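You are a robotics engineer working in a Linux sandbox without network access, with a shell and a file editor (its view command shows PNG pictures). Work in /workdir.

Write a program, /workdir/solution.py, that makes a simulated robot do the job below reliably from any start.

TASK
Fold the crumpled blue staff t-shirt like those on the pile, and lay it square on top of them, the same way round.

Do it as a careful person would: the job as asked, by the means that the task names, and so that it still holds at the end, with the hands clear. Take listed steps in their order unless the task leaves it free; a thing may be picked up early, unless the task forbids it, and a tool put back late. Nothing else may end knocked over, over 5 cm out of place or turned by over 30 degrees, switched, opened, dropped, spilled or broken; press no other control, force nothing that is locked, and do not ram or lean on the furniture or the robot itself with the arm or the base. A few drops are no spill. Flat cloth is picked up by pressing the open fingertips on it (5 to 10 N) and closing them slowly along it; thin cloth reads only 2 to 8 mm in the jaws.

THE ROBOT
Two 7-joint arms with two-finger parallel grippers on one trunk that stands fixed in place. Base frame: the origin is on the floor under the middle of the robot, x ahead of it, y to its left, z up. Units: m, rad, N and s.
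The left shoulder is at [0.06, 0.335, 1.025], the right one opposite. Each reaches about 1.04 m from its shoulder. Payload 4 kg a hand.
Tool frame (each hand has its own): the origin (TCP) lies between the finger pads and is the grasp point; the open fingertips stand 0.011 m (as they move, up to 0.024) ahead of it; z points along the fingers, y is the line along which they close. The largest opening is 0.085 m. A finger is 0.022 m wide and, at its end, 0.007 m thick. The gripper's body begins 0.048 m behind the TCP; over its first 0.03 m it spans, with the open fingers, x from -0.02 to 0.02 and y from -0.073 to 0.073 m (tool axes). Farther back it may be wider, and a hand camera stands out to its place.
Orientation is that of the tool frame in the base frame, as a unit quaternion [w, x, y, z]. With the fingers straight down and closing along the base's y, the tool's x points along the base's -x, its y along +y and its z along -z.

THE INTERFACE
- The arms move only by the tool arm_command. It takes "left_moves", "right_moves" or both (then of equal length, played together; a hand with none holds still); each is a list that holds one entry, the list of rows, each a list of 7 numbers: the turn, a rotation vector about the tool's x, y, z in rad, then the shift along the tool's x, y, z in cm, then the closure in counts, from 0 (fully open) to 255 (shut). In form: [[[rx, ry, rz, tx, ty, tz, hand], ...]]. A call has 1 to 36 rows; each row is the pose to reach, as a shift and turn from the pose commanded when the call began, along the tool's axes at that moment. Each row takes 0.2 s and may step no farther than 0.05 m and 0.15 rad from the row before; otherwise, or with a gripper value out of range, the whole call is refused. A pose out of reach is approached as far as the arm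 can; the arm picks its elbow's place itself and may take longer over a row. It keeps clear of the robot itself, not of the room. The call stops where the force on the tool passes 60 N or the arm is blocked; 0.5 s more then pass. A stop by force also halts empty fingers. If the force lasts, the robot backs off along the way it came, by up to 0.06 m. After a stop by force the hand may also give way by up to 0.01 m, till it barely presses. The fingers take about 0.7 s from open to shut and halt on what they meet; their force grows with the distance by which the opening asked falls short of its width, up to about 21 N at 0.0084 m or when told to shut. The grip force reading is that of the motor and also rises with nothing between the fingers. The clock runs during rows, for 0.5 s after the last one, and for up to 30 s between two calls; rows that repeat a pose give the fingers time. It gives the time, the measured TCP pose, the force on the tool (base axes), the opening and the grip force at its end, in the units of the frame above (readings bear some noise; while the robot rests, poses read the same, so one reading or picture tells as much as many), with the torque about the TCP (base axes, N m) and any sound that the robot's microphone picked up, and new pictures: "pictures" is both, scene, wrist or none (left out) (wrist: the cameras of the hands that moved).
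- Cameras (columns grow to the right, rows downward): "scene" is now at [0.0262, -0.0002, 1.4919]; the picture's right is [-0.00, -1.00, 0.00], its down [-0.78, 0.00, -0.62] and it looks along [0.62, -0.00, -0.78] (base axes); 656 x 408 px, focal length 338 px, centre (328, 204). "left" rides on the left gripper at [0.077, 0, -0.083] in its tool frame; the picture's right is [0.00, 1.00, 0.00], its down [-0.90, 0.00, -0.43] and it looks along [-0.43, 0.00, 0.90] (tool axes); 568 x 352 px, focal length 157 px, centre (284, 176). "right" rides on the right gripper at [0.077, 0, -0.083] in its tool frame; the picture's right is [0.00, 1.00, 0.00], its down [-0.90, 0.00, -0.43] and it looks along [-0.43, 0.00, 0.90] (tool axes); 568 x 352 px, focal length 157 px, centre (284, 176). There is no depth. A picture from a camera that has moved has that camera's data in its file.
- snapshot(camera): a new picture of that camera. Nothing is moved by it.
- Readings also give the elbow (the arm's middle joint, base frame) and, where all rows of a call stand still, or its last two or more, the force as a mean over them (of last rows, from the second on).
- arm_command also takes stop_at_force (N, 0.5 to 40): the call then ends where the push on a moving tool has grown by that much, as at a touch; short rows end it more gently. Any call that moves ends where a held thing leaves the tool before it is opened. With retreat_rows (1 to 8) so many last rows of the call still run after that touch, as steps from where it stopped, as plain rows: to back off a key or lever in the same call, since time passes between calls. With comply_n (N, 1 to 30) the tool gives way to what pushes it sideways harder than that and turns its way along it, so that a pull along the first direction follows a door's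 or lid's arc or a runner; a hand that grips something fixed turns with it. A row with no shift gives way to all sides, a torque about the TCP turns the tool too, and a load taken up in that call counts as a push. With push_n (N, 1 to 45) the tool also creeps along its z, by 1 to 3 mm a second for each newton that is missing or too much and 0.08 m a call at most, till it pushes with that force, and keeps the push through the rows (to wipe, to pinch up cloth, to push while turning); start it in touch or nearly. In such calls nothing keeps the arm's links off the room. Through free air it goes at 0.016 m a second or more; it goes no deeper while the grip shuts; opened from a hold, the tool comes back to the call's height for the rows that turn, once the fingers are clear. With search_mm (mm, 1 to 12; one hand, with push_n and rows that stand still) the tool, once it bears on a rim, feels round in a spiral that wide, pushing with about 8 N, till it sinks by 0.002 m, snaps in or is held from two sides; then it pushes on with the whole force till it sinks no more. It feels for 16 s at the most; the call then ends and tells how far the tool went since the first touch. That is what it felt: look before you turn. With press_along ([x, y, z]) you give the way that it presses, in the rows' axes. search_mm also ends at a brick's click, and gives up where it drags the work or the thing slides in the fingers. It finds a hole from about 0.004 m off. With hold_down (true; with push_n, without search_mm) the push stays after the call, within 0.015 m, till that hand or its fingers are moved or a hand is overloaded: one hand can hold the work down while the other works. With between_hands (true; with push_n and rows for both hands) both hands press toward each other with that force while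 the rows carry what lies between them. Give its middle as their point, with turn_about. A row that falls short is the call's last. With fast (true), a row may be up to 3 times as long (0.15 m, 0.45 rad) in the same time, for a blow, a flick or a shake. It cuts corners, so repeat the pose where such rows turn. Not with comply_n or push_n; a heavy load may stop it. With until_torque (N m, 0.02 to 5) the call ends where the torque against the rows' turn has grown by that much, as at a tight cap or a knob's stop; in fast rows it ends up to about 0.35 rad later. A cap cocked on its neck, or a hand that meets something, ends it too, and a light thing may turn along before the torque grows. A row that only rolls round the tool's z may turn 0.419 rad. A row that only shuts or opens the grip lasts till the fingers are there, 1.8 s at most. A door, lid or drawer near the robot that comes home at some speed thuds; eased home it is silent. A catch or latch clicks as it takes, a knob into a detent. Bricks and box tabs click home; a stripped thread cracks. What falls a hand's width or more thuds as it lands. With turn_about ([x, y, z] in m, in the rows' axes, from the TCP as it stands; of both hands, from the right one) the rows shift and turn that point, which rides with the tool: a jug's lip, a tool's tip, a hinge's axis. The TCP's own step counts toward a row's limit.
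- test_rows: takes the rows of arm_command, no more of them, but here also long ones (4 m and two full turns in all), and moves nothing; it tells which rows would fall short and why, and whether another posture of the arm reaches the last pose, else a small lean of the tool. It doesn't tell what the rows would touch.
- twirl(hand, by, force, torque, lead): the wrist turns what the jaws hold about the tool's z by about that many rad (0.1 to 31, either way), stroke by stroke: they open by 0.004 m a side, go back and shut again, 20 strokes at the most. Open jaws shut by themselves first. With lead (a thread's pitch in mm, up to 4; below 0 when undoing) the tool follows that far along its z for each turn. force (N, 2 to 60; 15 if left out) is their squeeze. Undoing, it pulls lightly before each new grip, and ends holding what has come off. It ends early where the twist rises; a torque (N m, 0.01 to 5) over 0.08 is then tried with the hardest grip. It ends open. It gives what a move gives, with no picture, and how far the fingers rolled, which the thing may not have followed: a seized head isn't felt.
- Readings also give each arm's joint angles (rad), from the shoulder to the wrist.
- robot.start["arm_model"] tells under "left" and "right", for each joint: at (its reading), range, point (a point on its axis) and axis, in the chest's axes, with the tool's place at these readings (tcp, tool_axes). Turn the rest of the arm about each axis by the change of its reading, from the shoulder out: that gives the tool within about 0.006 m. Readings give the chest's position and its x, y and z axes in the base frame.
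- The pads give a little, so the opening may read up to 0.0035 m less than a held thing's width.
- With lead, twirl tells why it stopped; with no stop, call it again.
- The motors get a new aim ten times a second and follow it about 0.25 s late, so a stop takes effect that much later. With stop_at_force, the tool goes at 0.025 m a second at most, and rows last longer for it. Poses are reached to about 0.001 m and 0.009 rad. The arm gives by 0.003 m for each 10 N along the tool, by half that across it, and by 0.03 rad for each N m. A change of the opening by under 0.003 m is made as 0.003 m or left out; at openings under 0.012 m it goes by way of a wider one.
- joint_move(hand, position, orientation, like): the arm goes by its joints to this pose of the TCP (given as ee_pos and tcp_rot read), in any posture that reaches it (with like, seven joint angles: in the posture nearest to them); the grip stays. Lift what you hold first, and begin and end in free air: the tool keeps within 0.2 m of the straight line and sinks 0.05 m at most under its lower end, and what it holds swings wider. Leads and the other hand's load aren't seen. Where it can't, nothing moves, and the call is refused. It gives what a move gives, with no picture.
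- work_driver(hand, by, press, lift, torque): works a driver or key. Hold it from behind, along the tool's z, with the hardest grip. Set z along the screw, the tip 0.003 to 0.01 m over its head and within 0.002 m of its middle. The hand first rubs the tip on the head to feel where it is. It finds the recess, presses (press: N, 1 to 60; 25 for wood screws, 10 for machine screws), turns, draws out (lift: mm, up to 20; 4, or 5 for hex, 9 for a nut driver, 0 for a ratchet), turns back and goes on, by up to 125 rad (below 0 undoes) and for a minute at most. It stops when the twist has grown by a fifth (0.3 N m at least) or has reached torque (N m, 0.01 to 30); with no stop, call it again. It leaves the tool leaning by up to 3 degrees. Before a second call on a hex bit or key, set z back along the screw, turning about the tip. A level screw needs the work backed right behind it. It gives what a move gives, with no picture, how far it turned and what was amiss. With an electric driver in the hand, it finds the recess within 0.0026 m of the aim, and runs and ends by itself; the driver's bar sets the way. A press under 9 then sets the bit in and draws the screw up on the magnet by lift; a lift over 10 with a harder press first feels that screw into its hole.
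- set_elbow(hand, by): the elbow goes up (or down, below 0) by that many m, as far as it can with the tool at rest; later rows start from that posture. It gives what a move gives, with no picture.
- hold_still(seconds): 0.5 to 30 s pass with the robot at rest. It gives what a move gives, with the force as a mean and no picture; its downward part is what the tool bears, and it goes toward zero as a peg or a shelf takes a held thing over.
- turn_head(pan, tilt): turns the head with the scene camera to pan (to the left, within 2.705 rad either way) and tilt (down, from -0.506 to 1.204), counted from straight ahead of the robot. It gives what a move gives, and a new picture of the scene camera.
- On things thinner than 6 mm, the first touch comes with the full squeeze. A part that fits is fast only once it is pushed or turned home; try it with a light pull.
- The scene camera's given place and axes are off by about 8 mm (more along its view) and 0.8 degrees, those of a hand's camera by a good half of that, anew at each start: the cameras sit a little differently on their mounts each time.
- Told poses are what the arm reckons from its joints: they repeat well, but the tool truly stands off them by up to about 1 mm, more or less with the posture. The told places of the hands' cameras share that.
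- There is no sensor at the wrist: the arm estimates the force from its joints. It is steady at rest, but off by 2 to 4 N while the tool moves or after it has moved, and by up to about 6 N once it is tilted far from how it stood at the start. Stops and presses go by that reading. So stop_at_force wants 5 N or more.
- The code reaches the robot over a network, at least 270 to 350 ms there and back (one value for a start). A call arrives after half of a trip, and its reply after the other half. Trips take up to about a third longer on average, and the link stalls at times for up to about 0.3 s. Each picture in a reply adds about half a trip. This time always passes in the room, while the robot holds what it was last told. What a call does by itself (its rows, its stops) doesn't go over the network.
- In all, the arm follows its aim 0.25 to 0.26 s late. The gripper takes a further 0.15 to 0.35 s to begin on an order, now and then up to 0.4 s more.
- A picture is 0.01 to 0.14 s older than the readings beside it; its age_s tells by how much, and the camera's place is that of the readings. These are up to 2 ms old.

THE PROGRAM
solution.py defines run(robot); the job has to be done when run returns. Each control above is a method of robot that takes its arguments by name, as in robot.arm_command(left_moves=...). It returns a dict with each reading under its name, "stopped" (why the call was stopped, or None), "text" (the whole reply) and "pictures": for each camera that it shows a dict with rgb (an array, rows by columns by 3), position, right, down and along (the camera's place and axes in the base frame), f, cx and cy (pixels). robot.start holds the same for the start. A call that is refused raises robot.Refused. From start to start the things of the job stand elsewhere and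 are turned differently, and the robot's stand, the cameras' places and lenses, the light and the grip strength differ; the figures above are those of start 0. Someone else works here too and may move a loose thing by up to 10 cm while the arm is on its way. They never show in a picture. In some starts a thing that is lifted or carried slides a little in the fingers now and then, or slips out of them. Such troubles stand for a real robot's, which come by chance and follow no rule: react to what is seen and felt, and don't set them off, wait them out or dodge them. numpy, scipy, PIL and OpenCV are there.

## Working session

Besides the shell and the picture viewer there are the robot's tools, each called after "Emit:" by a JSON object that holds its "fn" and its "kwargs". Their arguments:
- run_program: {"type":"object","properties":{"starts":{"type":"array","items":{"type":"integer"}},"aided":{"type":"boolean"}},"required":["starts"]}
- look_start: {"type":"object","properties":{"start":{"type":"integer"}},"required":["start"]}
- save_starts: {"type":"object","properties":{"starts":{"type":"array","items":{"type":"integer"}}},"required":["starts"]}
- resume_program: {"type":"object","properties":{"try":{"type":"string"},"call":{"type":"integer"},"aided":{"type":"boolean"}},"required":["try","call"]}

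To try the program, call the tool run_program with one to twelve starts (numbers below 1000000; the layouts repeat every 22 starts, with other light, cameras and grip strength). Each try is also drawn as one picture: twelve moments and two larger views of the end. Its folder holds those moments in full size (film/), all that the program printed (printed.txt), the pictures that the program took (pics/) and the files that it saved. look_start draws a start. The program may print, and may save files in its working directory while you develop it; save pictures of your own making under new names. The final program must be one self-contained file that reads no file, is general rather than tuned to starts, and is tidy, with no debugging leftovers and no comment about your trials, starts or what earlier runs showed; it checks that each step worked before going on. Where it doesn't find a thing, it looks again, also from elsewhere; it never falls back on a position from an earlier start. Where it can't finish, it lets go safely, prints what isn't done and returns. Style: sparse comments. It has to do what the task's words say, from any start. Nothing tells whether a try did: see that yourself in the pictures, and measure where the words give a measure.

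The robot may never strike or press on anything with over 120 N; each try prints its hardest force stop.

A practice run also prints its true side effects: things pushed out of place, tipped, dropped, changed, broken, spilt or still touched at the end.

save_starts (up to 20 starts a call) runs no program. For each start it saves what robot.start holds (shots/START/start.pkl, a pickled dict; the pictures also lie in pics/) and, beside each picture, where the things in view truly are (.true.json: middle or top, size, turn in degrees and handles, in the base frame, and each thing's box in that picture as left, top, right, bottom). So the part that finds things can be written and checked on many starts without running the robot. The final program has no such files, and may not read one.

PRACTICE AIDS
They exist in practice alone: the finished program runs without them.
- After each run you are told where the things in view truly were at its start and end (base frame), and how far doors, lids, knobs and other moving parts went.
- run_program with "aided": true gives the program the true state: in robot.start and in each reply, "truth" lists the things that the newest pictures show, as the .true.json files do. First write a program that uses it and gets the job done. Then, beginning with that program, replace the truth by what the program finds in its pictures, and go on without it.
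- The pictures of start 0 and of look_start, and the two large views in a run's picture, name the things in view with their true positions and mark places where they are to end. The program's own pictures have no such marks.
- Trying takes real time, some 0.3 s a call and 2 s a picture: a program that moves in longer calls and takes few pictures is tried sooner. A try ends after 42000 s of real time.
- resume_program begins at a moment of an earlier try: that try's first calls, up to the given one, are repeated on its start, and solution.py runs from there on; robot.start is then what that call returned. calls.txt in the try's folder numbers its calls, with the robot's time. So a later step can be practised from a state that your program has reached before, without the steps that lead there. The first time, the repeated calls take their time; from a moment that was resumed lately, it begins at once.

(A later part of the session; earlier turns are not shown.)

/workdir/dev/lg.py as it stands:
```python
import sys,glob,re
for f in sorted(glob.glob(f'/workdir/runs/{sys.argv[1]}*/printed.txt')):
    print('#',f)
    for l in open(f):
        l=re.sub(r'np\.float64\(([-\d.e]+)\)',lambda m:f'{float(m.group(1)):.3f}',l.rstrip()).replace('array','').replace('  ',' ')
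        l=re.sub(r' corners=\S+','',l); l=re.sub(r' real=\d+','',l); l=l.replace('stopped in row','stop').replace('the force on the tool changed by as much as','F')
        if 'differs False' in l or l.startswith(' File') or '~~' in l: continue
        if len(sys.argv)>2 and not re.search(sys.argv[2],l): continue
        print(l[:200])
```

```bash
cd /workdir; python3 dev/lg.py 030 | cut -c1-330; grep -E '^(B|C) ' runs/030*/printed.txt | sed 's/array//g' | cut -c1-330
```

```text
# /workdir/runs/030_start0/printed.txt
  now None [('left', ([0.891, 0.484, 1.125]), [0.3761, 0.4429, 1.2777]), ('right', ([0.464, 0.484, 1.125]), [0.216, -0.033, 1.278])]
C now (5, 'right hand would fall short: row 5, 6, 7, 8, 9, 10, 11, 12, 13 (row 5: the arm would meet the other arm; short by 0.011 m and 0.035 rad; another posture of the ') 2 99
  r.35 None [('left', ([0.891, 0.484, 1.124]), [0.3759, 0.4421, 1.2801]), ('right', ([0.464, 0.484, 1.124]), [0.245, -0.0469, 1.275])]
C r.35 (99, 'every row is in reach') 4 99
  r.6 None [('left', ([0.891, 0.484, 1.123]), [0.3769, 0.445, 1.2769]), ('right', ([0.464, 0.484, 1.125]), [0.2628, -0.055, 1.2698])]
C r.6 (99, 'every row is in reach') 4 99
  r.3.4 None [('left', ([0.891, 0.486, 1.124]), [0.3789, 0.454, 1.2701]), ('right', ([0.462, 0.485, 1.125]), [0.197, -0.023, 1.277])]
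C r.3.4 (1, 'right hand would fall short: row 1, 2, 3, 4, 5, 6, 7, 8, 9, 10, 11, 12, 13, 14, 15, 16 (row 1: the arm would meet the other arm; short by 0.009 m and 0.035 rad;') 1 99
  r.4 l-.3 None [('left', ([0.891, 0.486, 1.124]), [0.37, 0.506, 1.249]), ('right', ([0.462, 0.486, 1.126]), [0.2462, -0.046, 1.2732])]
C r.4 l-.3 (99, 'every row is in reach') 7 99
  r.3.6 None [('left', ([0.891, 0.484, 1.126]), [0.378, 0.4509, 1.273]), ('right', ([0.463, 0.484, 1.126]), [0.212, -0.031, 1.2799])]
C r.3.6 (3, 'right hand would fall short: row 3, 4, 5, 6, 7, 8, 9, 10, 11, 12, 13, 14, 15, 16 (row 3: the arm would meet the other arm; short by 0.007 m and 0.017 rad; anoth') 1 99
   SAID right hand out of reach, approached as far as the arm can: row 12 (row 12: the arm would meet the other arm; short by 0.014 m and 0.052 rad) left joints allow a turn about the tool's z of: [2.
   SAID right hand out of reach, approached as far as the arm can: row 1 (row 1: the arm would meet the other arm; short by 0.006 m and 0.017 rad) left joints allow a turn about the tool's z of: [0.34
   SAID right hand out of reach, approached as far as the arm can: row 1 (row 1: the arm would meet the other arm; short by 0.022 m and 0.07 rad) left joints allow a turn about the tool's z of: [1.222
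  r.6.3 None [('left', ([0.892, 0.464, 1.113]), [0.389, 0.4559, 1.255]), ('right', ([0.468, 0.439, 1.099]), [0.155, -0.007, 1.277])]
C r.6.3 (1, 'right hand would fall short: row 1, 2, 3, 4, 5, 6, 7, 8, 9, 10, 11, 12, 13, 14, 15 (row 1: the arm would meet the other arm; short by 0.005 m and 0.035 rad; no ') 1 99
   SAID left hand out of reach, approached as far as the arm can: row 17 (row 17: the arm would meet the other arm; short by 0.023 m and 0.017 rad) left joints allow a turn about the tool's z of: [4.7
B 0.12 0.5 0.88 None {'left': ([0.486, 0.059]), 'right': ([0.189, 0.023])} [24, 2] (1, 'left hand would fall short: row 1, 2, 3, 4, 5, 6, 7, 8, 9, 10, 11, 12, 13, 14, 15 (row 1: the arm would meet the
B 0.12 0.65 0.88 None {'left': ([0.645, 0.078]), 'right': ([0.189, 0.023])} [2, 2] (6, 'left hand would fall short: row 6, 7, 8, 9, 10, 11, 12, 13, 14, 15 (row 6: the arm would meet the other arm; sho
B 0.12 0.8 0.88 None {'left': ([0.784, 0.095]), 'right': ([0.189, 0.023])} [4, 1] (7, 'left hand would fall short: row 7, 8, 9, 10, 11, 12, 13, 14, 15 (row 7: the arm would meet the other arm; short b
   SAID left hand out of reach, approached as far as the arm can: row 17 (row 17: the arm would meet the other arm; short by 0.013 m and 0.0 rad) left joints allow a turn about the tool's z of: [4.887
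B 0.12 0.5 0.84 None {'left': ([0.486, 0.059]), 'right': ([0.189, 0.023])} [11, 1] (3, 'left hand would fall short: row 3, 4, 5, 6, 7, 8, 9, 10, 11, 12, 13, 14, 15 (row 3: the arm would meet the other
B 0.12 0.65 0.84 None {'left': ([0.645, 0.078]), 'right': ([0.189, 0.023])} [1, 2] (7, 'left hand would fall short: row 7, 8, 9, 10, 11, 12, 13, 14, 15 (row 7: the arm would meet the other arm; short 
B 0.0 0.5 0.88 None {'left': ([ 0.51, -0. ]), 'right': ([0.23, 0. ])} [2, 3] (3, 'left hand would fall short: row 3, 4, 5, 6, 7, 8, 9, 10, 11, 12, 13, 14, 15 (row 3: the arm would meet the other arm; 
B 0.0 0.65 0.88 None {'left': ([ 0.65, -0. ]), 'right': ([0.23, 0. ])} [1, 2] (6, 'left hand would fall short: row 6, 8, 9, 10, 11, 12, 13, 14, 15 (row 6: the arm would meet the other arm; short by 0.
B 0.0 0.8 0.88 None {'left': ([ 0.81, -0. ]), 'right': ([0.23, 0. ])} [1, 3] (11, 'left hand would fall short: row 11, 12, 13, 14, 15 (row 11: the arm would meet the other arm; short by 0.004 m and 0.
B 0.0 0.5 0.84 None {'left': ([ 0.51, -0. ]), 'right': ([0.23, 0. ])} [1, 2] (1, 'left hand would fall short: row 1, 2, 3, 4, 5, 6, 7, 8, 9, 10, 11, 12, 13, 14, 15 (row 1: the arm would meet the other
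B 0.0 0.65 0.84 None {'left': ([ 0.65, -0. ]), 'right': ([0.23, 0. ])} [1, 1] (10, 'left hand would fall short: row 10, 11, 12, 13, 14, 15 (row 10: the arm would meet the other arm; short by 0.01 m an
C now (5, 'right hand would fall short: row 5, 6, 7, 8, 9, 10, 11, 12, 13 (row 5: the arm would meet the other arm; short by 0.011 m and 0.035 rad; another posture of the ') 2 99
C r.35 (99, 'every row is in reach') 4 99
C r.6 (99, 'every row is in reach') 4 99
C r.3.4 (1, 'right hand would fall short: row 1, 2, 3, 4, 5, 6, 7, 8, 9, 10, 11, 12, 13, 14, 15, 16 (row 1: the arm would meet the other arm; short by 0.009 m and 0.035 rad;') 1 99
C r.4 l-.3 (99, 'every row is in reach') 7 99
C r.3.6 (3, 'right hand would fall short: row 3, 4, 5, 6, 7, 8, 9, 10, 11, 12, 13, 14, 15, 16 (row 3: the arm would meet the other arm; short by 0.007 m and 0.017 rad; anoth') 1 99
C r.6.3 (1, 'right hand would fall short: row 1, 2, 3, 4, 5, 6, 7, 8, 9, 10, 11, 12, 13, 14, 15 (row 1: the arm would meet the other arm; short by 0.005 m and 0.035 rad; no ') 1 99
B 0.12 0.5 0.88 None {'left': ([0.486, 0.059]), 'right': ([0.189, 0.023])} [24, 2] (1, 'left hand would fall short: row 1, 2, 3, 4, 5, 6, 7, 8, 9, 10, 11, 12, 13, 14, 15 (row 1: the arm would meet the other arm; short by 0.011 m and 0.0 rad; no cle') [[0.3529, 0.194, 1.2938], [0.4182, -0.2138, 1.213]]
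B 0.12 0.65 0.88 None {'left': ([0.645, 0.078]), 'right': ([0.189, 0.023])} [2, 2] (6, 'left hand would fall short: row 6, 7, 8, 9, 10, 11, 12, 13, 14, 15 (row 6: the arm would meet the other arm; short by 0.01 m and 0.0 rad; no clear posture reach') [[0.333, 0.1508, 1.291], [0.418, -0.2091, 1.2111]]
B 0.12 0.8 0.88 None {'left': ([0.784, 0.095]), 'right': ([0.189, 0.023])} [4, 1] (7, 'left hand would fall short: row 7, 8, 9, 10, 11, 12, 13, 14, 15 (row 7: the arm would meet the other arm; short by 0.01 m and 0.0 rad; no clear posture reaches ') [[0.3321, 0.1361, 1.2801], [0.4151, -0.203, 1.2111]]
B 0.12 0.5 0.84 None {'left': ([0.486, 0.059]), 'right': ([0.189, 0.023])} [11, 1] (3, 'left hand would fall short: row 3, 4, 5, 6, 7, 8, 9, 10, 11, 12, 13, 14, 15 (row 3: the arm would meet the other arm; short by 0.01 m and 0.0 rad; no clear post') [[0.3751, 0.1769, 1.258], [0.4311, -0.208, 1.182]]
B 0.12 0.65 0.84 None {'left': ([0.645, 0.078]), 'right': ([0.189, 0.023])} [1, 2] (7, 'left hand would fall short: row 7, 8, 9, 10, 11, 12, 13, 14, 15 (row 7: the arm would meet the other arm; short by 0.009 m and 0.0 rad; no clear posture reaches') [[0.3569, 0.147, 1.2601], [0.4272, -0.207, 1.1901]]
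B 0.0 0.5 0.88 None {'left': ([ 0.51, -0.  ]), 'right': ([0.23, 0.  ])} [2, 3] (3, 'left hand would fall short: row 3, 4, 5, 6, 7, 8, 9, 10, 11, 12, 13, 14, 15 (row 3: the arm would meet the other arm; short by 0.009 m and 0.0 rad; no clear pos') [[0.3709, 0.205, 1.2791], [0.4167, -0.2071, 1.2101]]
B 0.0 0.65 0.88 None {'left': ([ 0.65, -0.  ]), 'right': ([0.23, 0.  ])} [1, 2] (6, 'left hand would fall short: row 6, 8, 9, 10, 11, 12, 13, 14, 15 (row 6: the arm would meet the other arm; short by 0.01 m and 0.0 rad; no clear posture reaches ') [[0.3541, 0.1881, 1.2899], [0.4153, -0.201, 1.209]]
B 0.0 0.8 0.88 None {'left': ([ 0.81, -0.  ]), 'right': ([0.23, 0.  ])} [1, 3] (11, 'left hand would fall short: row 11, 12, 13, 14, 15 (row 11: the arm would meet the other arm; short by 0.004 m and 0.0 rad; no clear posture reaches the last po') [[0.3402, 0.165, 1.292], [0.4139, -0.1969, 1.2091]]
B 0.0 0.5 0.84 None {'left': ([ 0.51, -0.  ]), 'right': ([0.23, 0.  ])} [1, 2] (1, 'left hand would fall short: row 1, 2, 3, 4, 5, 6, 7, 8, 9, 10, 11, 12, 13, 14, 15 (row 1: the arm would meet the other arm; short by 0.009 m and 0.0 rad; no cle') [[0.2529, 0.1081, 1.3251], [0.421, -0.1891, 1.1888]]
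B 0.0 0.65 0.84 None {'left': ([ 0.65, -0.  ]), 'right': ([0.23, 0.  ])} [1, 1] (10, 'left hand would fall short: row 10, 11, 12, 13, 14, 15 (row 10: the arm would meet the other arm; short by 0.01 m and 0.0 rad; no clear posture reaches the last') [[0.2179, 0.0809, 1.3249], [0.4198, -0.1849, 1.1869]]
```

```bash
cd /workdir/src; wc -l p*.py dev_tail.py; cat p0_head.py; cat p4_job.py
```

```text
   40 p0_head.py
  182 p1_view.py
  119 p2_shapes.py
  145 p3_rig.py
  597 p4_job.py
   83 dev_tail.py
 1166 total
"""Spreads the crumpled t-shirt, folds it like those on the pile and lays it on top of them.

Every fold is a tuck: two hands pinch the fold line, lift till the flap hangs and lay the shirt back over it, so
the print stays up. The side folds are made on the pile, which is slid into both hands' reach and back for that.
"""
import itertools

import cv2
import numpy as np
from scipy import ndimage as ndi
from scipy.optimize import least_squares
from scipy.spatial import cKDTree
from scipy.spatial.transform import Rotation as Rot

PI = np.pi


def unit(v):
    v = np.asarray(v, float)
    return v / (np.linalg.norm(v) + 1e-12)


def heading(angle):
    return np.array([np.cos(angle), np.sin(angle)])


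def bearing(v):
    return np.arctan2(v[1], v[0])


def wrapped(angle):
    return (angle + PI) % (2 * PI) - PI


def rotvec(v):
    return Rot.from_rotvec(v).as_matrix()


def turn_between(a, b):
    return Rot.from_matrix(a.T @ b).as_rotvec()


# ---------------------------------------------------------------- seeing the workplace

PARK = {"left": (0.48, 0.62), "right": (0.42, -0.68)}
PANS = (-0.05, -0.4, 0.3)


class Mishap(Exception):
    """A step went wrong, so that the shirt has to be spread anew."""


class Moved(Exception):
    """Something no longer lies where it was seen."""


class Watcher(Rig):
    """Knows the table and the pile, and looks at the shirt."""

    def look(self, first=None):
        """Takes the hands out of sight, after the given legs, and reads a new picture."""
        for _ in range(3):
            first = first or {h: [dict(z=max(self.at[h][2], self.table + 0.14))] for h in HANDS}
            if not self.move({h: first[h] + [dict(xy=PARK[h], z=1.05, lean=(0, 0))] for h in HANDS}, "scene"):
                return self.see(self.picture("scene"))
            first = None
        raise Mishap("the arms are held up")

    def see(self, picture):
        self.view = View("scene", picture, self.mounts["scene"])
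        self.top = self.view.top(self.table + 0.005)
        self.cloth, self.white, self.bare = segment(self.top)

    def search(self, find, what):
        """What find gives for the present picture, else for pictures with the head turned."""
        found = find()
        for pan in PANS[1:] + PANS[:1] if found is None else ():
            self.see(self.robot.turn_head(pan=pan, tilt=0.9)["pictures"]["scene"])
            found = find()
            if found is not None:
                break
        if found is None:
            raise Mishap(what + " is not to be seen")
        return found

    def differs(self, picture):
        """Whether a picture, in which the arms may hide things, shows cloth where the clear one has none."""
        cloth = segment(View("scene", picture, self.mounts["scene"]).top(self.table + 0.005))[0]
        return area(grown(cloth & WORKPLACE & self.bare & ~grown(self.cloth, 0.01), -0.003)) > 0.001

    def survey(self):
        """Matches the cameras to each other and finds the table and the pile."""
        for aside in (0, 0.08, -0.08, 0):
            before, views = self.robot.turn_head(pan=PANS[0], tilt=0.9)["pictures"]["scene"], []
            for yaw in (0, PI):
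                self.move({h: [dict(xy=(x, y + aside), z=1.04, yaw=SIDE[h] * yaw, grip=0)]
                           for h, (x, y) in zip(HANDS, ((0.64, 0.16), (0.66, -0.42)))}, "wrist")
                views += [View(h, self.picture(h)) for h in HANDS]
            self.move({h: [dict(xy=PARK[h], z=1.05, yaw=SIDE[h] * PI / 2)] for h in HANDS}, "scene")
            views.append(View("scene", self.picture("scene")))
            found = adjust(views, common_height(views[-1], views[1]))
            if found:
                spots, self.mounts = found
                self.table = np.percentile(spots[:, 2], 10) - 0.003
                self.see(views[-1].picture)
                if not self.differs(before):
                    break
        else:
            raise Mishap("the cameras show no shirts at rest")
        self.feel_table()
        self.see(views[-1].picture)
        self.find_edges(View("left", views[0].picture, self.mounts["left"]))
        self.print_z = self.table + 0.035
        self.find_pile()
        on_print = (abs(self.pile.local(spots[:, :2]) + [PILE_PRINT_DROP, 0]) < [0.05, 0.1]).all(1)
        if on_print.sum() >= 4:
            self.print_z = np.median(spots[on_print, 2])
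        self.pile_top = self.table + 0.039

    def feel_table(self):
        room = np.minimum(ndi.distance_transform_edt(self.bare & WORKPLACE) * CELL, 0.06)
        spot = MAP.reshape(-1, 2)[np.argmax(room - 0.1 * np.linalg.norm(MAP - (0.68, 0.35), axis=2))]
        self.move({"left": [dict(xy=spot, z=self.table + 0.12, grip=SHUT), dict(z=self.table + 0.035, pace=0.03)]})
        if self.move({"left": [dict(z=self.table - 0.03, pace=0.005)]}, stop_at_force=6):
            self.table = self.measured("left")[0][2] - 0.007

    def find_edges(self, above):
        """The table's near and left edges. Its near face, which the head sees, is hidden from above."""
        table = largest(grown(grown(self.bare | self.cloth, 0.01), -0.01))
        cloth, _, bare = segment(above.top(self.table))
        middle = table & (abs(MAP[..., 0] - 0.78) < 0.15)
        self.left_edge = np.median(np.where(middle, MAP[..., 1], -1).max(1)[middle.any(1)])
        middle = largest(table & grown(grown(bare | cloth, 0.01), -0.01)) & (abs(MAP[..., 1] - 0.15) < 0.25)
        self.near_edge = np.median(np.where(middle, MAP[..., 0], 2).min(0)[middle.any(0)])

    @staticmethod
    def marks(view, z):
        top = view.top(z)
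        cloth, white, _ = segment(top)
        return prints(top, white & WORKPLACE), cloth

    def find_pile(self):
        def find():
            marks, cloth = self.marks(self.view, self.print_z)
            piles = [m.shifted([PILE_PRINT_DROP, 0]) for m in marks]
            beside = [sample(cloth, p.at(rim(box(FOLDED + 0.1))[0])).mean() for p in piles]
            return piles[np.argmin(beside)] if piles and min(beside) < 0.35 else None
        self.pile = self.search(find, "the pile")

    def check_pile(self):
        """Finds the pile anew if it no longer fills its place; the shirt may hide its print."""
        if sample(self.cloth, self.pile.at(rim(box(FOLDED - 0.04))[0])).mean() < 0.95:
            self.find_pile()

    def pile_cover(self):
        """What the pile hides in the top view."""
        foot, eye = self.pile.at(box(FOLDED + 0.02)), self.view.position
        top = eye[:2] + (foot - eye[:2]) * (eye[2] - self.table) / (eye[2] - self.pile_top)
        return filled(cv2.convexHull(np.vstack([foot, top]).astype(np.float32))[:, 0])

    def shirt(self):
        def find():
            mask = largest(self.cloth & WORKPLACE & ~self.pile_cover())
            return mask if area(mask) > 0.01 else None
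        return self.search(find, "the shirt")

    def mark(self, z, near):
        """The shirt's print and the cloth's mask, seen from straight above, where the folds' height does not skew them."""
        h, spot = HANDS[int(near[1] < 0)], np.array(near)
        for aside in ((0.07, 0), (-0.07, 0.08), (0, -0.16), (0, 0)):
            self.move({h: [dict(xy=spot - (0.056, 0), z=z + 0.28, yaw=SIDE[h] * PI, lean=(0.2, 0), grip=0), {}]}, "wrist")
            self.above = View(h, self.picture(h), self.mounts[h])
            marks, cloth = self.marks(self.above, z)
            mark = min(marks, key=lambda m: np.linalg.norm(m.origin - near), default=None)
            if mark is None or np.linalg.norm(mark.origin - near) > 0.16:
                spot = spot + aside
            elif np.linalg.norm(mark.origin - spot) > 0.05:
                spot = mark.origin
            else:
                return mark.shifted([0, 0.004]), cloth
        raise Mishap("the shirt's print is not to be seen")

    def check_smooth(self, mark, base, across, limit):
        """Takes more pictures round the one from above, and limits how high a band along the shirt stands."""
        h, views = self.above.name, [self.above]
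        middle = self.at[h][:2] + 0.03 * mark.axes[0]
        for aside in ((0.02, 0.075), (0.085, -0.02), (-0.035, -0.06)):
            self.move({h: [dict(xy=middle + aside), {}]}, "wrist")
            views.append(View(h, self.picture(h), self.mounts[h]))
        spots = mark.at(np.moveaxis(np.mgrid[-0.09:0.17:0.002, across[0]:across[1]:0.002], 0, -1))
        height = np.percentile(relief(views, spots, base + np.arange(0, 0.07, 0.002)), 98) - base
        if height > limit:
            raise Mishap(f"the shirt has wrinkles, {height:.3f} m high")
        return height

    def on_table(self, spot):
        clear = (abs(self.pile.local(spot)) > FOLDED / 2 + 0.048).any()
        return clear and spot[0] > self.near_edge + 0.022 and spot[1] < self.left_edge - 0.022


# ---------------------------------------------------------------- handling cloth

# Pinches: closure to begin with and push (N).
LIGHT, FIRM, DEEP = (130, 6), (105, 8), (80, 10)
HELD, ONE_LAYER, TWO_LAYERS = 0.001, 0.0022, 0.0059
DUCK = 0.5


class Handler(Watcher):
    """Pinches, lifts and lays cloth. A line is a pose whose x runs from the right hand to the left one."""

    def grab(self, spots, yaws, z, pinch, doubled=None):
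        """Pinches the cloth at height z; the hand named as doubled has to get two layers."""
        opening, push = pinch
        ducks = [h for h in spots if any(p[0] - spots[h][0] > 0.15 and np.linalg.norm(p - spots[h]) < 0.3 for p in spots.values())]
        leans = {h: level_lean(h, np.r_[spots[h], z + 0.01], yaws[h], DUCK * (h in ducks)) for h in spots}
        if any(lean is None for lean in leans.values()):
            raise Mishap("the cloth is out of reach")
        self.move({h: [dict(xy=spots[h], z=z + 0.1, yaw=yaws[h], lean=leans[h], grip=opening)] for h in spots}, "scene")
        if self.differs(self.picture("scene")):
            raise Moved
        if any(np.linalg.norm(self.measured(h)[0][:2] - spots[h]) > 0.02 for h in spots):
            raise Mishap("the cloth is out of reach")
        hands = list(spots)
        for again in range(3):
            self.move({h: [dict(z=z + 0.009 + 0.008 * np.linalg.norm(leans[h]), pace=0.03)] for h in hands})
            down = unit(sum(-self.aim[h][1][2] for h in hands))
            self.move({h: [dict(grip=SHUT, rows=2)] for h in hands}, push_n=push + again, press_along=down.tolist())
            hands = [h for h in hands if self.gap(h) < (TWO_LAYERS if h == doubled else ONE_LAYER)]
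            if not hands:
                return
            inward = {h: 0.009 * (h == doubled) * unit(sum(spots.values()) - 2 * spots[h]) for h in hands}
            self.move({h: [dict(by=(0, 0, 0.004), grip=opening), dict(z=z + 0.04, grip=opening - 20 * (again + 1)),
                           dict(by=(*inward[h], 0))] for h in hands})
        raise Mishap("the cloth could not be pinched")

    def holds(self, h):
        return self.at[h][4] == SHUT and self.gap(h) > HELD

    def carry(self, ways):
        why = self.move(ways)
        if why or not all(map(self.holds, ways)):
            raise Mishap(why or "the shirt slipped from the fingers")

    def line(self):
        """The line between the hands, and half their spacing."""
        left, right = (self.at[h][:2] for h in HANDS)
        return Pose((left + right) / 2, bearing(left - right)), np.linalg.norm(left - right) / 2

    def lift(self, goal, y, z, leans=()):
        """Raises the cloth and turns it, till the hands are at the goal line's y."""
        (now, half), z0 = self.line(), self.at["left"][2] + 0.025
        turn, end = wrapped(goal.angle - now.angle), goal.at([0, y])
        ways = {h: [dict(by=(0, 0, 0.025))] for h in HANDS}
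        for h in HANDS:
            lean = self.at[h][5:]
            for f in (1 / 3, 2 / 3, 1):
                line = Pose(now.origin + f * (end - now.origin), now.angle + f * turn)
                ways[h].append(dict(xy=line.at([SIDE[h] * (half + 0.005 * f), 0]), z=z0 + f * (z - z0), yaw=self.at[h][3] + f * turn,
                                    lean=lean + f * (dict(leans).get(h, 0) - lean)))
        self.carry(ways)

    def stretch(self, most):
        along = np.r_[self.line()[0].axes[0], 0]
        self.move({h: [dict(by=SIDE[h] * most * along, pace=0.005)] for h in HANDS}, stop_at_force=5)
        if not all(map(self.holds, HANDS)):
            raise Mishap("the shirt slipped from the fingers")

    def lay(self, goal, path, leans=()):
        """Draws the hanging cloth through points (y, z) of the goal line, lets go and looks."""
        half = self.line()[1] - 0.002
        ways = {h: [dict(xy=goal.at([SIDE[h] * half, y]), z=z) for y, z in path] for h in HANDS}
        self.carry({h: way[:-2] + [dict(way[-2], lean=dict(leans).get(h, self.at[h][5:]))] for h, way in ways.items()})
        self.carry({h: [dict(way[-1], pace=0.03)] for h, way in ways.items()})
        onward = np.sign(path[-1][0] - path[-2][0])
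        self.look({h: [dict(grip=130), dict(by=np.r_[[0.01 * SIDE[h], 0.025 * onward] @ goal.axes, 0.012]),
                       dict(by=(-0.025, 0, 0.045) if h in dict(leans) else (0, 0, 0.08))] for h in HANDS})

    def free_span(self):
        """The stretch of table left of the pile."""
        return self.pile.at(box(FOLDED))[:, 1].max(), self.left_edge

    def drag_out(self, h):
        """Lays what one hand holds out in a row across the table."""
        right, left = self.free_span()
        start, end = (right + 0.18, left - 0.1) if h == "left" else (min(left - 0.14, 0.3), right + 0.16)
        x = self.near_edge + 0.17
        self.move({h: [dict(by=(0, 0, 0.03)), dict(xy=(x, start), z=self.table + 0.74, yaw=SIDE[h] * PI, lean=(0, 0)),
                       dict(xy=(x, end), z=self.table + 0.05)]})
        self.move({h: [dict(grip=60), dict(by=(0, 0.03 * SIDE[h], 0.02)), dict(by=(0, 0, 0.1))]})

    def slide_pile(self, goal):
        """Pushes the pile sideways to a pose by its lower edge, with the open fingertips."""
        way = np.sign(self.pile.local(goal.origin)[1])
        toward, lean = way * goal.axes[1], 0.3 if way < 0 else 0.05
        touch, end = (p.at([0, -way * (FOLDED[1] / 2 + 0.012 - 0.025 * lean)]) for p in (self.pile, goal))
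        self.move({"right": [dict(xy=touch - 0.045 * toward, z=self.pile_top + 0.08, yaw=goal.angle - PI / 2, grip=0,
                                  lean=lean * toward)]}, "scene")
        if self.differs(self.picture("scene")):
            raise Moved
        self.move({"right": [dict(z=self.table + 0.025, pace=0.025)]})
        if not self.move({"right": [dict(z=self.table - 0.001, pace=0.01)]}):
            self.move({"right": [dict(xy=end, pace=0.02)]})
        self.look({"left": [{}, {}], "right": [dict(by=np.r_[-0.025 * toward, 0.005]), dict(z=self.pile_top + 0.1)]})
< truncated lines 313-378 >
...t = (abs(right[1]) - abs(left[1])) / abs(right[0] - left[0])
        goal = Pose((self.near_edge + run, y), PI / 2 + slant)
        self.lift(goal, run + 0.09, z + height)
        self.stretch(0.05 if side else max(0.385 - half, 0.02))
        ends = {h: goal.at([SIDE[h] * self.line()[1], 0]) for h in HANDS}
        beyond = max(0, *(p[0] - farthest(h, p[1], z + 0.04) for h, p in ends.items()))
        goal, run = goal.shifted([0, beyond]), run - beyond
        self.tried, self.swept = [tuple(ends.values())], False
        self.lay(goal, [(run + 0.07, z + 0.38), (0.25, z + 0.17), (0.03, z + 0.06), (0, z + (0.025 if side else 0.04))])

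    def sweep_flap(self, pose, mask):
        """Brushes the far edge open if it lies turned over, as it would be caught in the cross fold."""
        far = -np.sign(pose.angle)
        width = 0.001 * sample(mask, pose.at([(CROSS_FOLD - LENGTH, far * d) for d in np.arange(0, 0.26, 0.001)])).sum()
        if self.swept or width > HALF_BODY - 0.022:
            return False
        self.swept, z = True, self.table + 0.012
        downs = dict(zip(HANDS, (-0.32, -0.57)[::int(-far)]))
        self.move({h: [dict(xy=pose.at([d, far * (2 * width - HALF_BODY - 0.03)]), z=z + 0.06, yaw=SIDE[h] * PI, grip=0, lean=(0.6, 0)),
                       dict(z=z, pace=0.02), dict(xy=pose.at([d, far * (HALF_BODY + 0.015)]), pace=0.015)] for h, d in downs.items()})
        self.look({h: [dict(by=(0.01, 0, 0.03)), dict(by=(-0.05, 0, 0.07))] for h in HANDS})
        return True

    def lying_flat(self, pose, mask):
        """The pose as collar and print have it, if the shirt's body lies flat, print up and across the table."""
        edge, model = Edge(mask), rim(SHIRT)
        x, y = model[0].T
        collar, hem = part(model, (x > -0.1) & (abs(y) < 0.17)), part(model, (x < 0.005 - LENGTH) & (abs(y) < 0.18))
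        pose = Pose(edge.snap(collar, pose).origin, pose.angle)
        body = filled(pose.at(box((LENGTH - 0.13, 0.37)) - [0.03 + LENGTH / 2, 0]))
        letters = self.white & filled(pose.at(box((0.13, 0.22)) - [PRINT_DROP, 0]))
        fits = edge.matches(collar, pose, 0.016).mean() > 0.75 and edge.matches(hem, pose, 0.028).mean() > 0.85
        if area(letters) < 0.003 or not fits or mask[body].mean() < 0.985 or abs(np.cos(pose.angle)) > 0.35:
            return None
        return pose.shifted([0.6 * (pose.local(MAP[letters])[:, 0].mean() + PRINT_DROP), 0])

    def side_spots(self, pose, mask):
        """A shoulder and the hem's corner on the same side of a shirt that lies roughly open, with their yaws."""
        edge, model, choices, inner = Edge(mask), rim(SHIRT), [], grown(mask, -0.016)
        if edge.matches(model, pose, 0.016).mean() < 0.35:
            return None

        def spot(local, within=HALF_SPAN):
            near = part(model, (np.linalg.norm(model[0] - local, axis=1) < 0.17) & (abs(model[0][:, 1]) <= within))
            there = edge.snap(near, pose)
            p = nearest_in(inner, there.at(local))
            good = edge.matches(near, there).mean() > 0.55 and abs(wrapped(there.angle - pose.angle)) < 0.5
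            return p if good and np.linalg.norm(p - there.at(local)) < 0.04 and self.on_table(p) else None

        for s in (1, -1):
            uppers = [(spot((-0.12, 0.25 * s)), 0.25), (spot((-0.092, 0.208 * s)), 0.1), (spot((-0.08, 0.175 * s), 0.2), 0)]
            lowers = [(spot((0.017 - LENGTH, 0.21 * s)), 0.5), (spot((0.12 - LENGTH, 0.205 * s)), 0)]
            for (a, p), (b, q) in itertools.product(uppers, lowers):
                if a is not None and b is not None and np.linalg.norm(a - b) > 0.4:
                    choices.append((a, b, p + q - (a + b)[0]))
        return self.best_hold(choices)

    def free_corners(self, mask):
        """The corners on the table where no pinch has failed, the best first."""
        failed = [t[0] for t in self.tried if len(t) == 1]
        return sorted((c for c in corners(self.top, mask) if self.on_table(c[0])
                       and all(np.linalg.norm(c[0] - p) > 0.03 for p in failed)), key=lambda c: -c[1])

    def corner_spots(self, mask):
        """Two corners with most of the cloth to one side of them, else one, with their yaws."""
        found, cloth, choices = self.free_corners(mask), MAP[mask][::7], []
        for (a, p), (b, q) in itertools.combinations(found, 2):
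            apart = np.linalg.norm(a - b)
            share = (Pose(a, bearing(b - a)).local(cloth)[:, 1] > 0).mean()
            repeat = any(len(t) == 2 and cKDTree(t).query([a, b])[0].max() < 0.1 for t in self.tried)
            if apart > 0.22:
                choices.append((a, b, p + q - 3 * min(share, 1 - share) - 2 * (a + b)[0] - 6 * max(0.32 - apart, 0) - 3 * repeat))
        return self.best_hold(choices) or self.single_hold([p for p, _ in found] + list(filter(self.on_table, cloth[::20])))

    def single_hold(self, spots):
        """The first of the spots that a hand can take, with its yaw."""
        for p in spots:
            h = HANDS[int(p[1] < 0.05)]
            yaw = self.pinch_yaw(h, p, SIDE[h] * PI / 2)
            if yaw is not None:
                return {h: p}, {h: yaw}
        raise Mishap("no part of the shirt is within reach")

    def pinch_yaw(self, h, spot, best):
        """The yaw nearest to the best one with which a hand can pinch at a spot."""
        yaws = [best + SIDE[h] * off for off in sorted(np.arange(0, 3.2, 0.2), key=lambda off: np.sin(off) + 0.03 * off)]
        return next((yaw for yaw in yaws if -0.3 < SIDE[h] * yaw < 5.2 and level_lean(h, np.r_[spot, self.table + 0.01], yaw) is not None), None)

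    def best_hold(self, choices):
        """The best of the pairs (spot, spot, merit) that the hands can take without crossing."""
        for a, b, _ in sorted(choices, key=lambda c: -c[2]):
            for spots in (dict(zip(HANDS, pair)) for pair in sorted([(a, b), (b, a)], key=lambda pair: -pair[0][1])):
                angle = bearing(spots["left"] - spots["right"])
                yaws = {h: self.pinch_yaw(h, spots[h], angle - PI * (h == "right")) for h in HANDS}
                if angle > 0 and None not in yaws.values():
                    return spots, yaws
        return None

    def cross_spots(self, pose):
        """Where the hands take the cross fold: the left one on the far side, short of the edge that was held."""
        line = Pose(pose.at([CROSS_FOLD - LENGTH, 0]), pose.angle - np.sign(pose.angle) * PI / 2)
        near = np.clip(line.origin[0] - self.near_edge - 0.03, CROSS_REACH[0] - 0.015, CROSS_REACH[0])
        spots = {"left": line.at([CROSS_REACH[1], 0]), "right": line.at([-near, 0])}
        yaws = {h: line.angle + SIDE[h] * PI for h in HANDS}
        good = all(self.on_table(spots[h]) and level_lean(h, np.r_[spots[h], self.table + 0.01], yaws[h]) is not None for h in HANDS)
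        return (spots, yaws) if good else None

    def fold_across(self, pose):
        """Tucks the hem's half under the collar's half; the near sleeve, hanging off the table, draws its side flat."""
        self.grab(*self.cross_spots(pose), self.table, FIRM)
        way, z = np.sign(pose.angle), self.table
        goal = Pose((self.near_edge - 0.012 + self.line()[1], 0.035 if way > 0 else 0.38), 0)
        self.lift(goal, way * 0.45, z + 0.385)
        self.stretch(0.006)
        self.lay(goal, [(way * y, z + h) for y, h in ((0.45, 0.37), (0.33, 0.295), (0.05, 0.048), (0, 0.021))])
        self.expected = goal.at([0, way * 0.12])

    def fetch_pile(self):
        for _ in range(3):
            self.find_pile()
            home, there = self.home or self.pile, abs(self.pile.origin[1] - BOTH_REACH) < 0.02
            if not there:
                self.slide_pile(Pose((self.pile.origin[0], BOTH_REACH), self.pile.angle))
            self.home = home
            if there:
                return
        raise Mishap("the pile would not slide")

    def side_holds(self):
        """How far above the print the hands take a side: by the cross fold, and short of the hem's end."""
        hem = LENGTH - PRINT_DROP - 2 * self.fold_drop
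        return FROM_FOLD - self.fold_drop, min(hem - FROM_HEM, PRINT_DROP - FROM_COLLAR)

    def take_side(self, mark, across, z, far_hand):
        """Pinches both layers of the cross-folded shirt on a line along it."""
        near_hand = HANDS[far_hand == "left"]
        spots = {h: mark.at([x, across]) for h, x in zip((near_hand, far_hand), self.side_holds())}
        self.grab(spots, {h: SIDE[h] * ((SIDE[h] * (mark.angle + PI)) % (2 * PI)) for h in HANDS}, z, DEEP, far_hand)

    def measure_fold(self):
        """The print of the cross-folded shirt; notes how far below it the fold lies."""
        mark, cloth = self.mark(self.table + 0.01, self.expected)
        depth = np.arange(0.05, 0.25, 0.001)
        inside = sample(cloth, mark.at(np.stack(np.meshgrid(-depth, np.linspace(-0.1, 0.1, 9)), -1))) > 0.5
        self.fold_drop = depth[0] + 0.001 * np.median(inside.cumprod(1).sum(1))
        if abs(PRINT_DROP + self.fold_drop - FOLDED[0]) > 0.025:
            raise Mishap("the cross fold is out of place")
        return mark

    def turn_collar_away(self):
        """Lifts the shirt by its left side, which smooths the right one, and lays it as the pile lies."""
        mark = self.measure_fold()
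        if mark.angle < 0:
            return
        self.check_smooth(mark, self.table, (0, 0.15), 0.027)
        self.take_side(mark, RIGHT_FOLD, self.table, "left")
        goal, z = Pose((self.near_edge + 0.065 + self.line()[1], 0.33), 0), self.table
        self.lift(goal, -0.47, z + 0.55, {"right": np.array([0.3, 0.3])})
        self.lay(goal, [(-0.47, z + 0.52), (-0.055, z + 0.06), (0, z + 0.02)], {"right": (0.3, 0)})
        self.expected = goal.at([-0.02, -0.11])

    def over_pile(self, across):
        """The line above the pile on which the hands end, for a shirt that is to lie in its middle."""
        return Pose(self.pile.at([np.mean(self.side_holds()) - (PRINT_DROP - self.fold_drop) / 2, across]), self.pile.angle + PI)

    def lay_on_pile(self):
        """Lifts the shirt by its right fold line and lays it on the pile, with the right side under it."""
        self.check_pile()
        mark = self.measure_fold()
        self.check_smooth(mark, self.table, (-0.15, -0.04), 0.031)
        self.take_side(mark, -RIGHT_FOLD, self.table, "right")
        goal, z = self.over_pile(GATHER - RIGHT_FOLD - OVERSHOOT), self.pile_top
        self.lift(goal, -0.48, z + 0.48, {"left": np.array([DUCK, -0.3])})
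        self.lay(goal, [(-0.47, z + 0.45), (-0.055, z + 0.06), (0, z + 0.022)], {"left": (DUCK, -0.3)})
        self.expected = self.pile.at([-PILE_PRINT_DROP, -OVERSHOOT])

    def fold_left_side(self):
        """Tucks the left side under, and draws the shirt to the pile's middle in doing so."""
        mark, z = self.mark(self.pile_top + 0.015, self.expected)[0], self.pile_top
        across = min(LEFT_FOLD, FOLDED[1] / 2 - 0.027 - self.pile.local(mark.origin)[1])
        self.take_side(mark, across, z, "right")
        goal = self.over_pile(across - GATHER)
        self.lift(goal, 0.215, z + 0.245, {"left": np.array([DUCK + 0.1, -0.4])})
        self.lay(goal, [(0.215, z + 0.23), (0.165, z + 0.16), (0.05, z + 0.06), (0, z + 0.026)], {"left": (DUCK, 0)})

    def inspect(self):
        """Checks from above that the shirt lies square on the pile, which is followed by the shirt's print."""
        mark, cloth = self.mark(self.pile_top + 0.025, self.pile.at([-PILE_PRINT_DROP, 0]))
        if self.under is None:
            self.under = Pose(mark.local(self.pile.origin), self.pile.angle - mark.angle)
            self.check_smooth(mark, self.pile_top, (-0.11, 0.11), 0.053)
        self.pile = Pose(mark.at(self.under.origin), mark.angle + self.under.angle)
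        off = self.under.origin - [(PRINT_DROP - self.fold_drop) / 2, 0]
        beyond = cloth & filled(self.pile.at(box(FOLDED + 0.12))) & ~filled(self.pile.at(box(FOLDED + 0.05)))
        if abs(off).max() > 0.024 or abs(self.under.angle) > 0.11 or area(beyond) > 0.0003:
            raise Mishap("the shirt does not lie square on the pile")

    def return_pile(self, find):
        for _ in range(4):
            find()
            if self.home is None or abs(self.pile.local(self.home.origin)[1]) < 0.02:
                return
            self.slide_pile(self.home)
            self.pile = self.home
        raise Mishap("the pile would not slide back")

    def recover(self):
        """Puts down what is still held, clear of the pile."""
        keep = next((h for h in HANDS if self.holds(h)), None)
        self.move({h: [dict(grip=60), dict(z=max(self.at[h][2], self.pile_top + 0.1)), dict(xy=PARK[h], z=1.05, lean=(0, 0))]
                   for h in HANDS if h != keep})
        if keep:
            self.drag_out(keep)
        self.look()

    def uncover_pile(self):
        """Draws the shirt off the pile and out of the way of the hand that slides it."""
        self.tried = []
        for x, y in itertools.product((0.13, 0, -0.12), (0.09, -0.09)):
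            mask = largest(self.cloth & WORKPLACE & ~grown(self.pile_cover(), 0.01))
            on_pile = area(mask) < 0.03
            if not on_pile and not (mask & grown(self.pile_cover(), 0.05)).any():
                return
            spots, yaws = self.single_hold([self.pile.at([x, y])] if on_pile else [p for p, _ in self.free_corners(mask)])
            self.try_grab(spots, yaws, self.pile_top if on_pile else self.table, FIRM)
            self.recover()
        raise Mishap("the shirt would not come off the pile")

    def start_over(self):
        self.recover()
        if self.home:
            self.insist(self.uncover_pile)
            self.insist(lambda: self.return_pile(self.find_pile))

    def fold(self):
        self.insist(lambda: self.fold_across(self.spread()))
        for step in (self.fetch_pile, self.turn_collar_away, self.lay_on_pile, self.fold_left_side):
            self.insist(step)
        self.under = None
        self.insist(lambda: self.return_pile(self.inspect))
        self.look()

    def give_up(self):
        """Lets go of the shirt and puts the pile back as well as may be."""
        self.recover()
        self.insist(lambda: self.return_pile(self.check_pile))


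def run(robot):
    job, trouble = Job(robot), (Mishap, robot.Refused)
    try:
        job.survey()
    except trouble as why:
        print("Not done: the shirt is untouched, as", why)
        return
    for attempt in range(ATTEMPTS):
        try:
            job.start_over() if attempt else job.look()
            job.fold()
            print("Done: the shirt lies folded on the pile.")
            return
        except trouble as why:
            print(f"Attempt {attempt + 1} failed:", why)
    print("Not done: the shirt does not lie neatly folded on the pile.")
    try:
        job.give_up()
    except trouble as why:
        print("Nor is the pile surely back in its place:", why)
```

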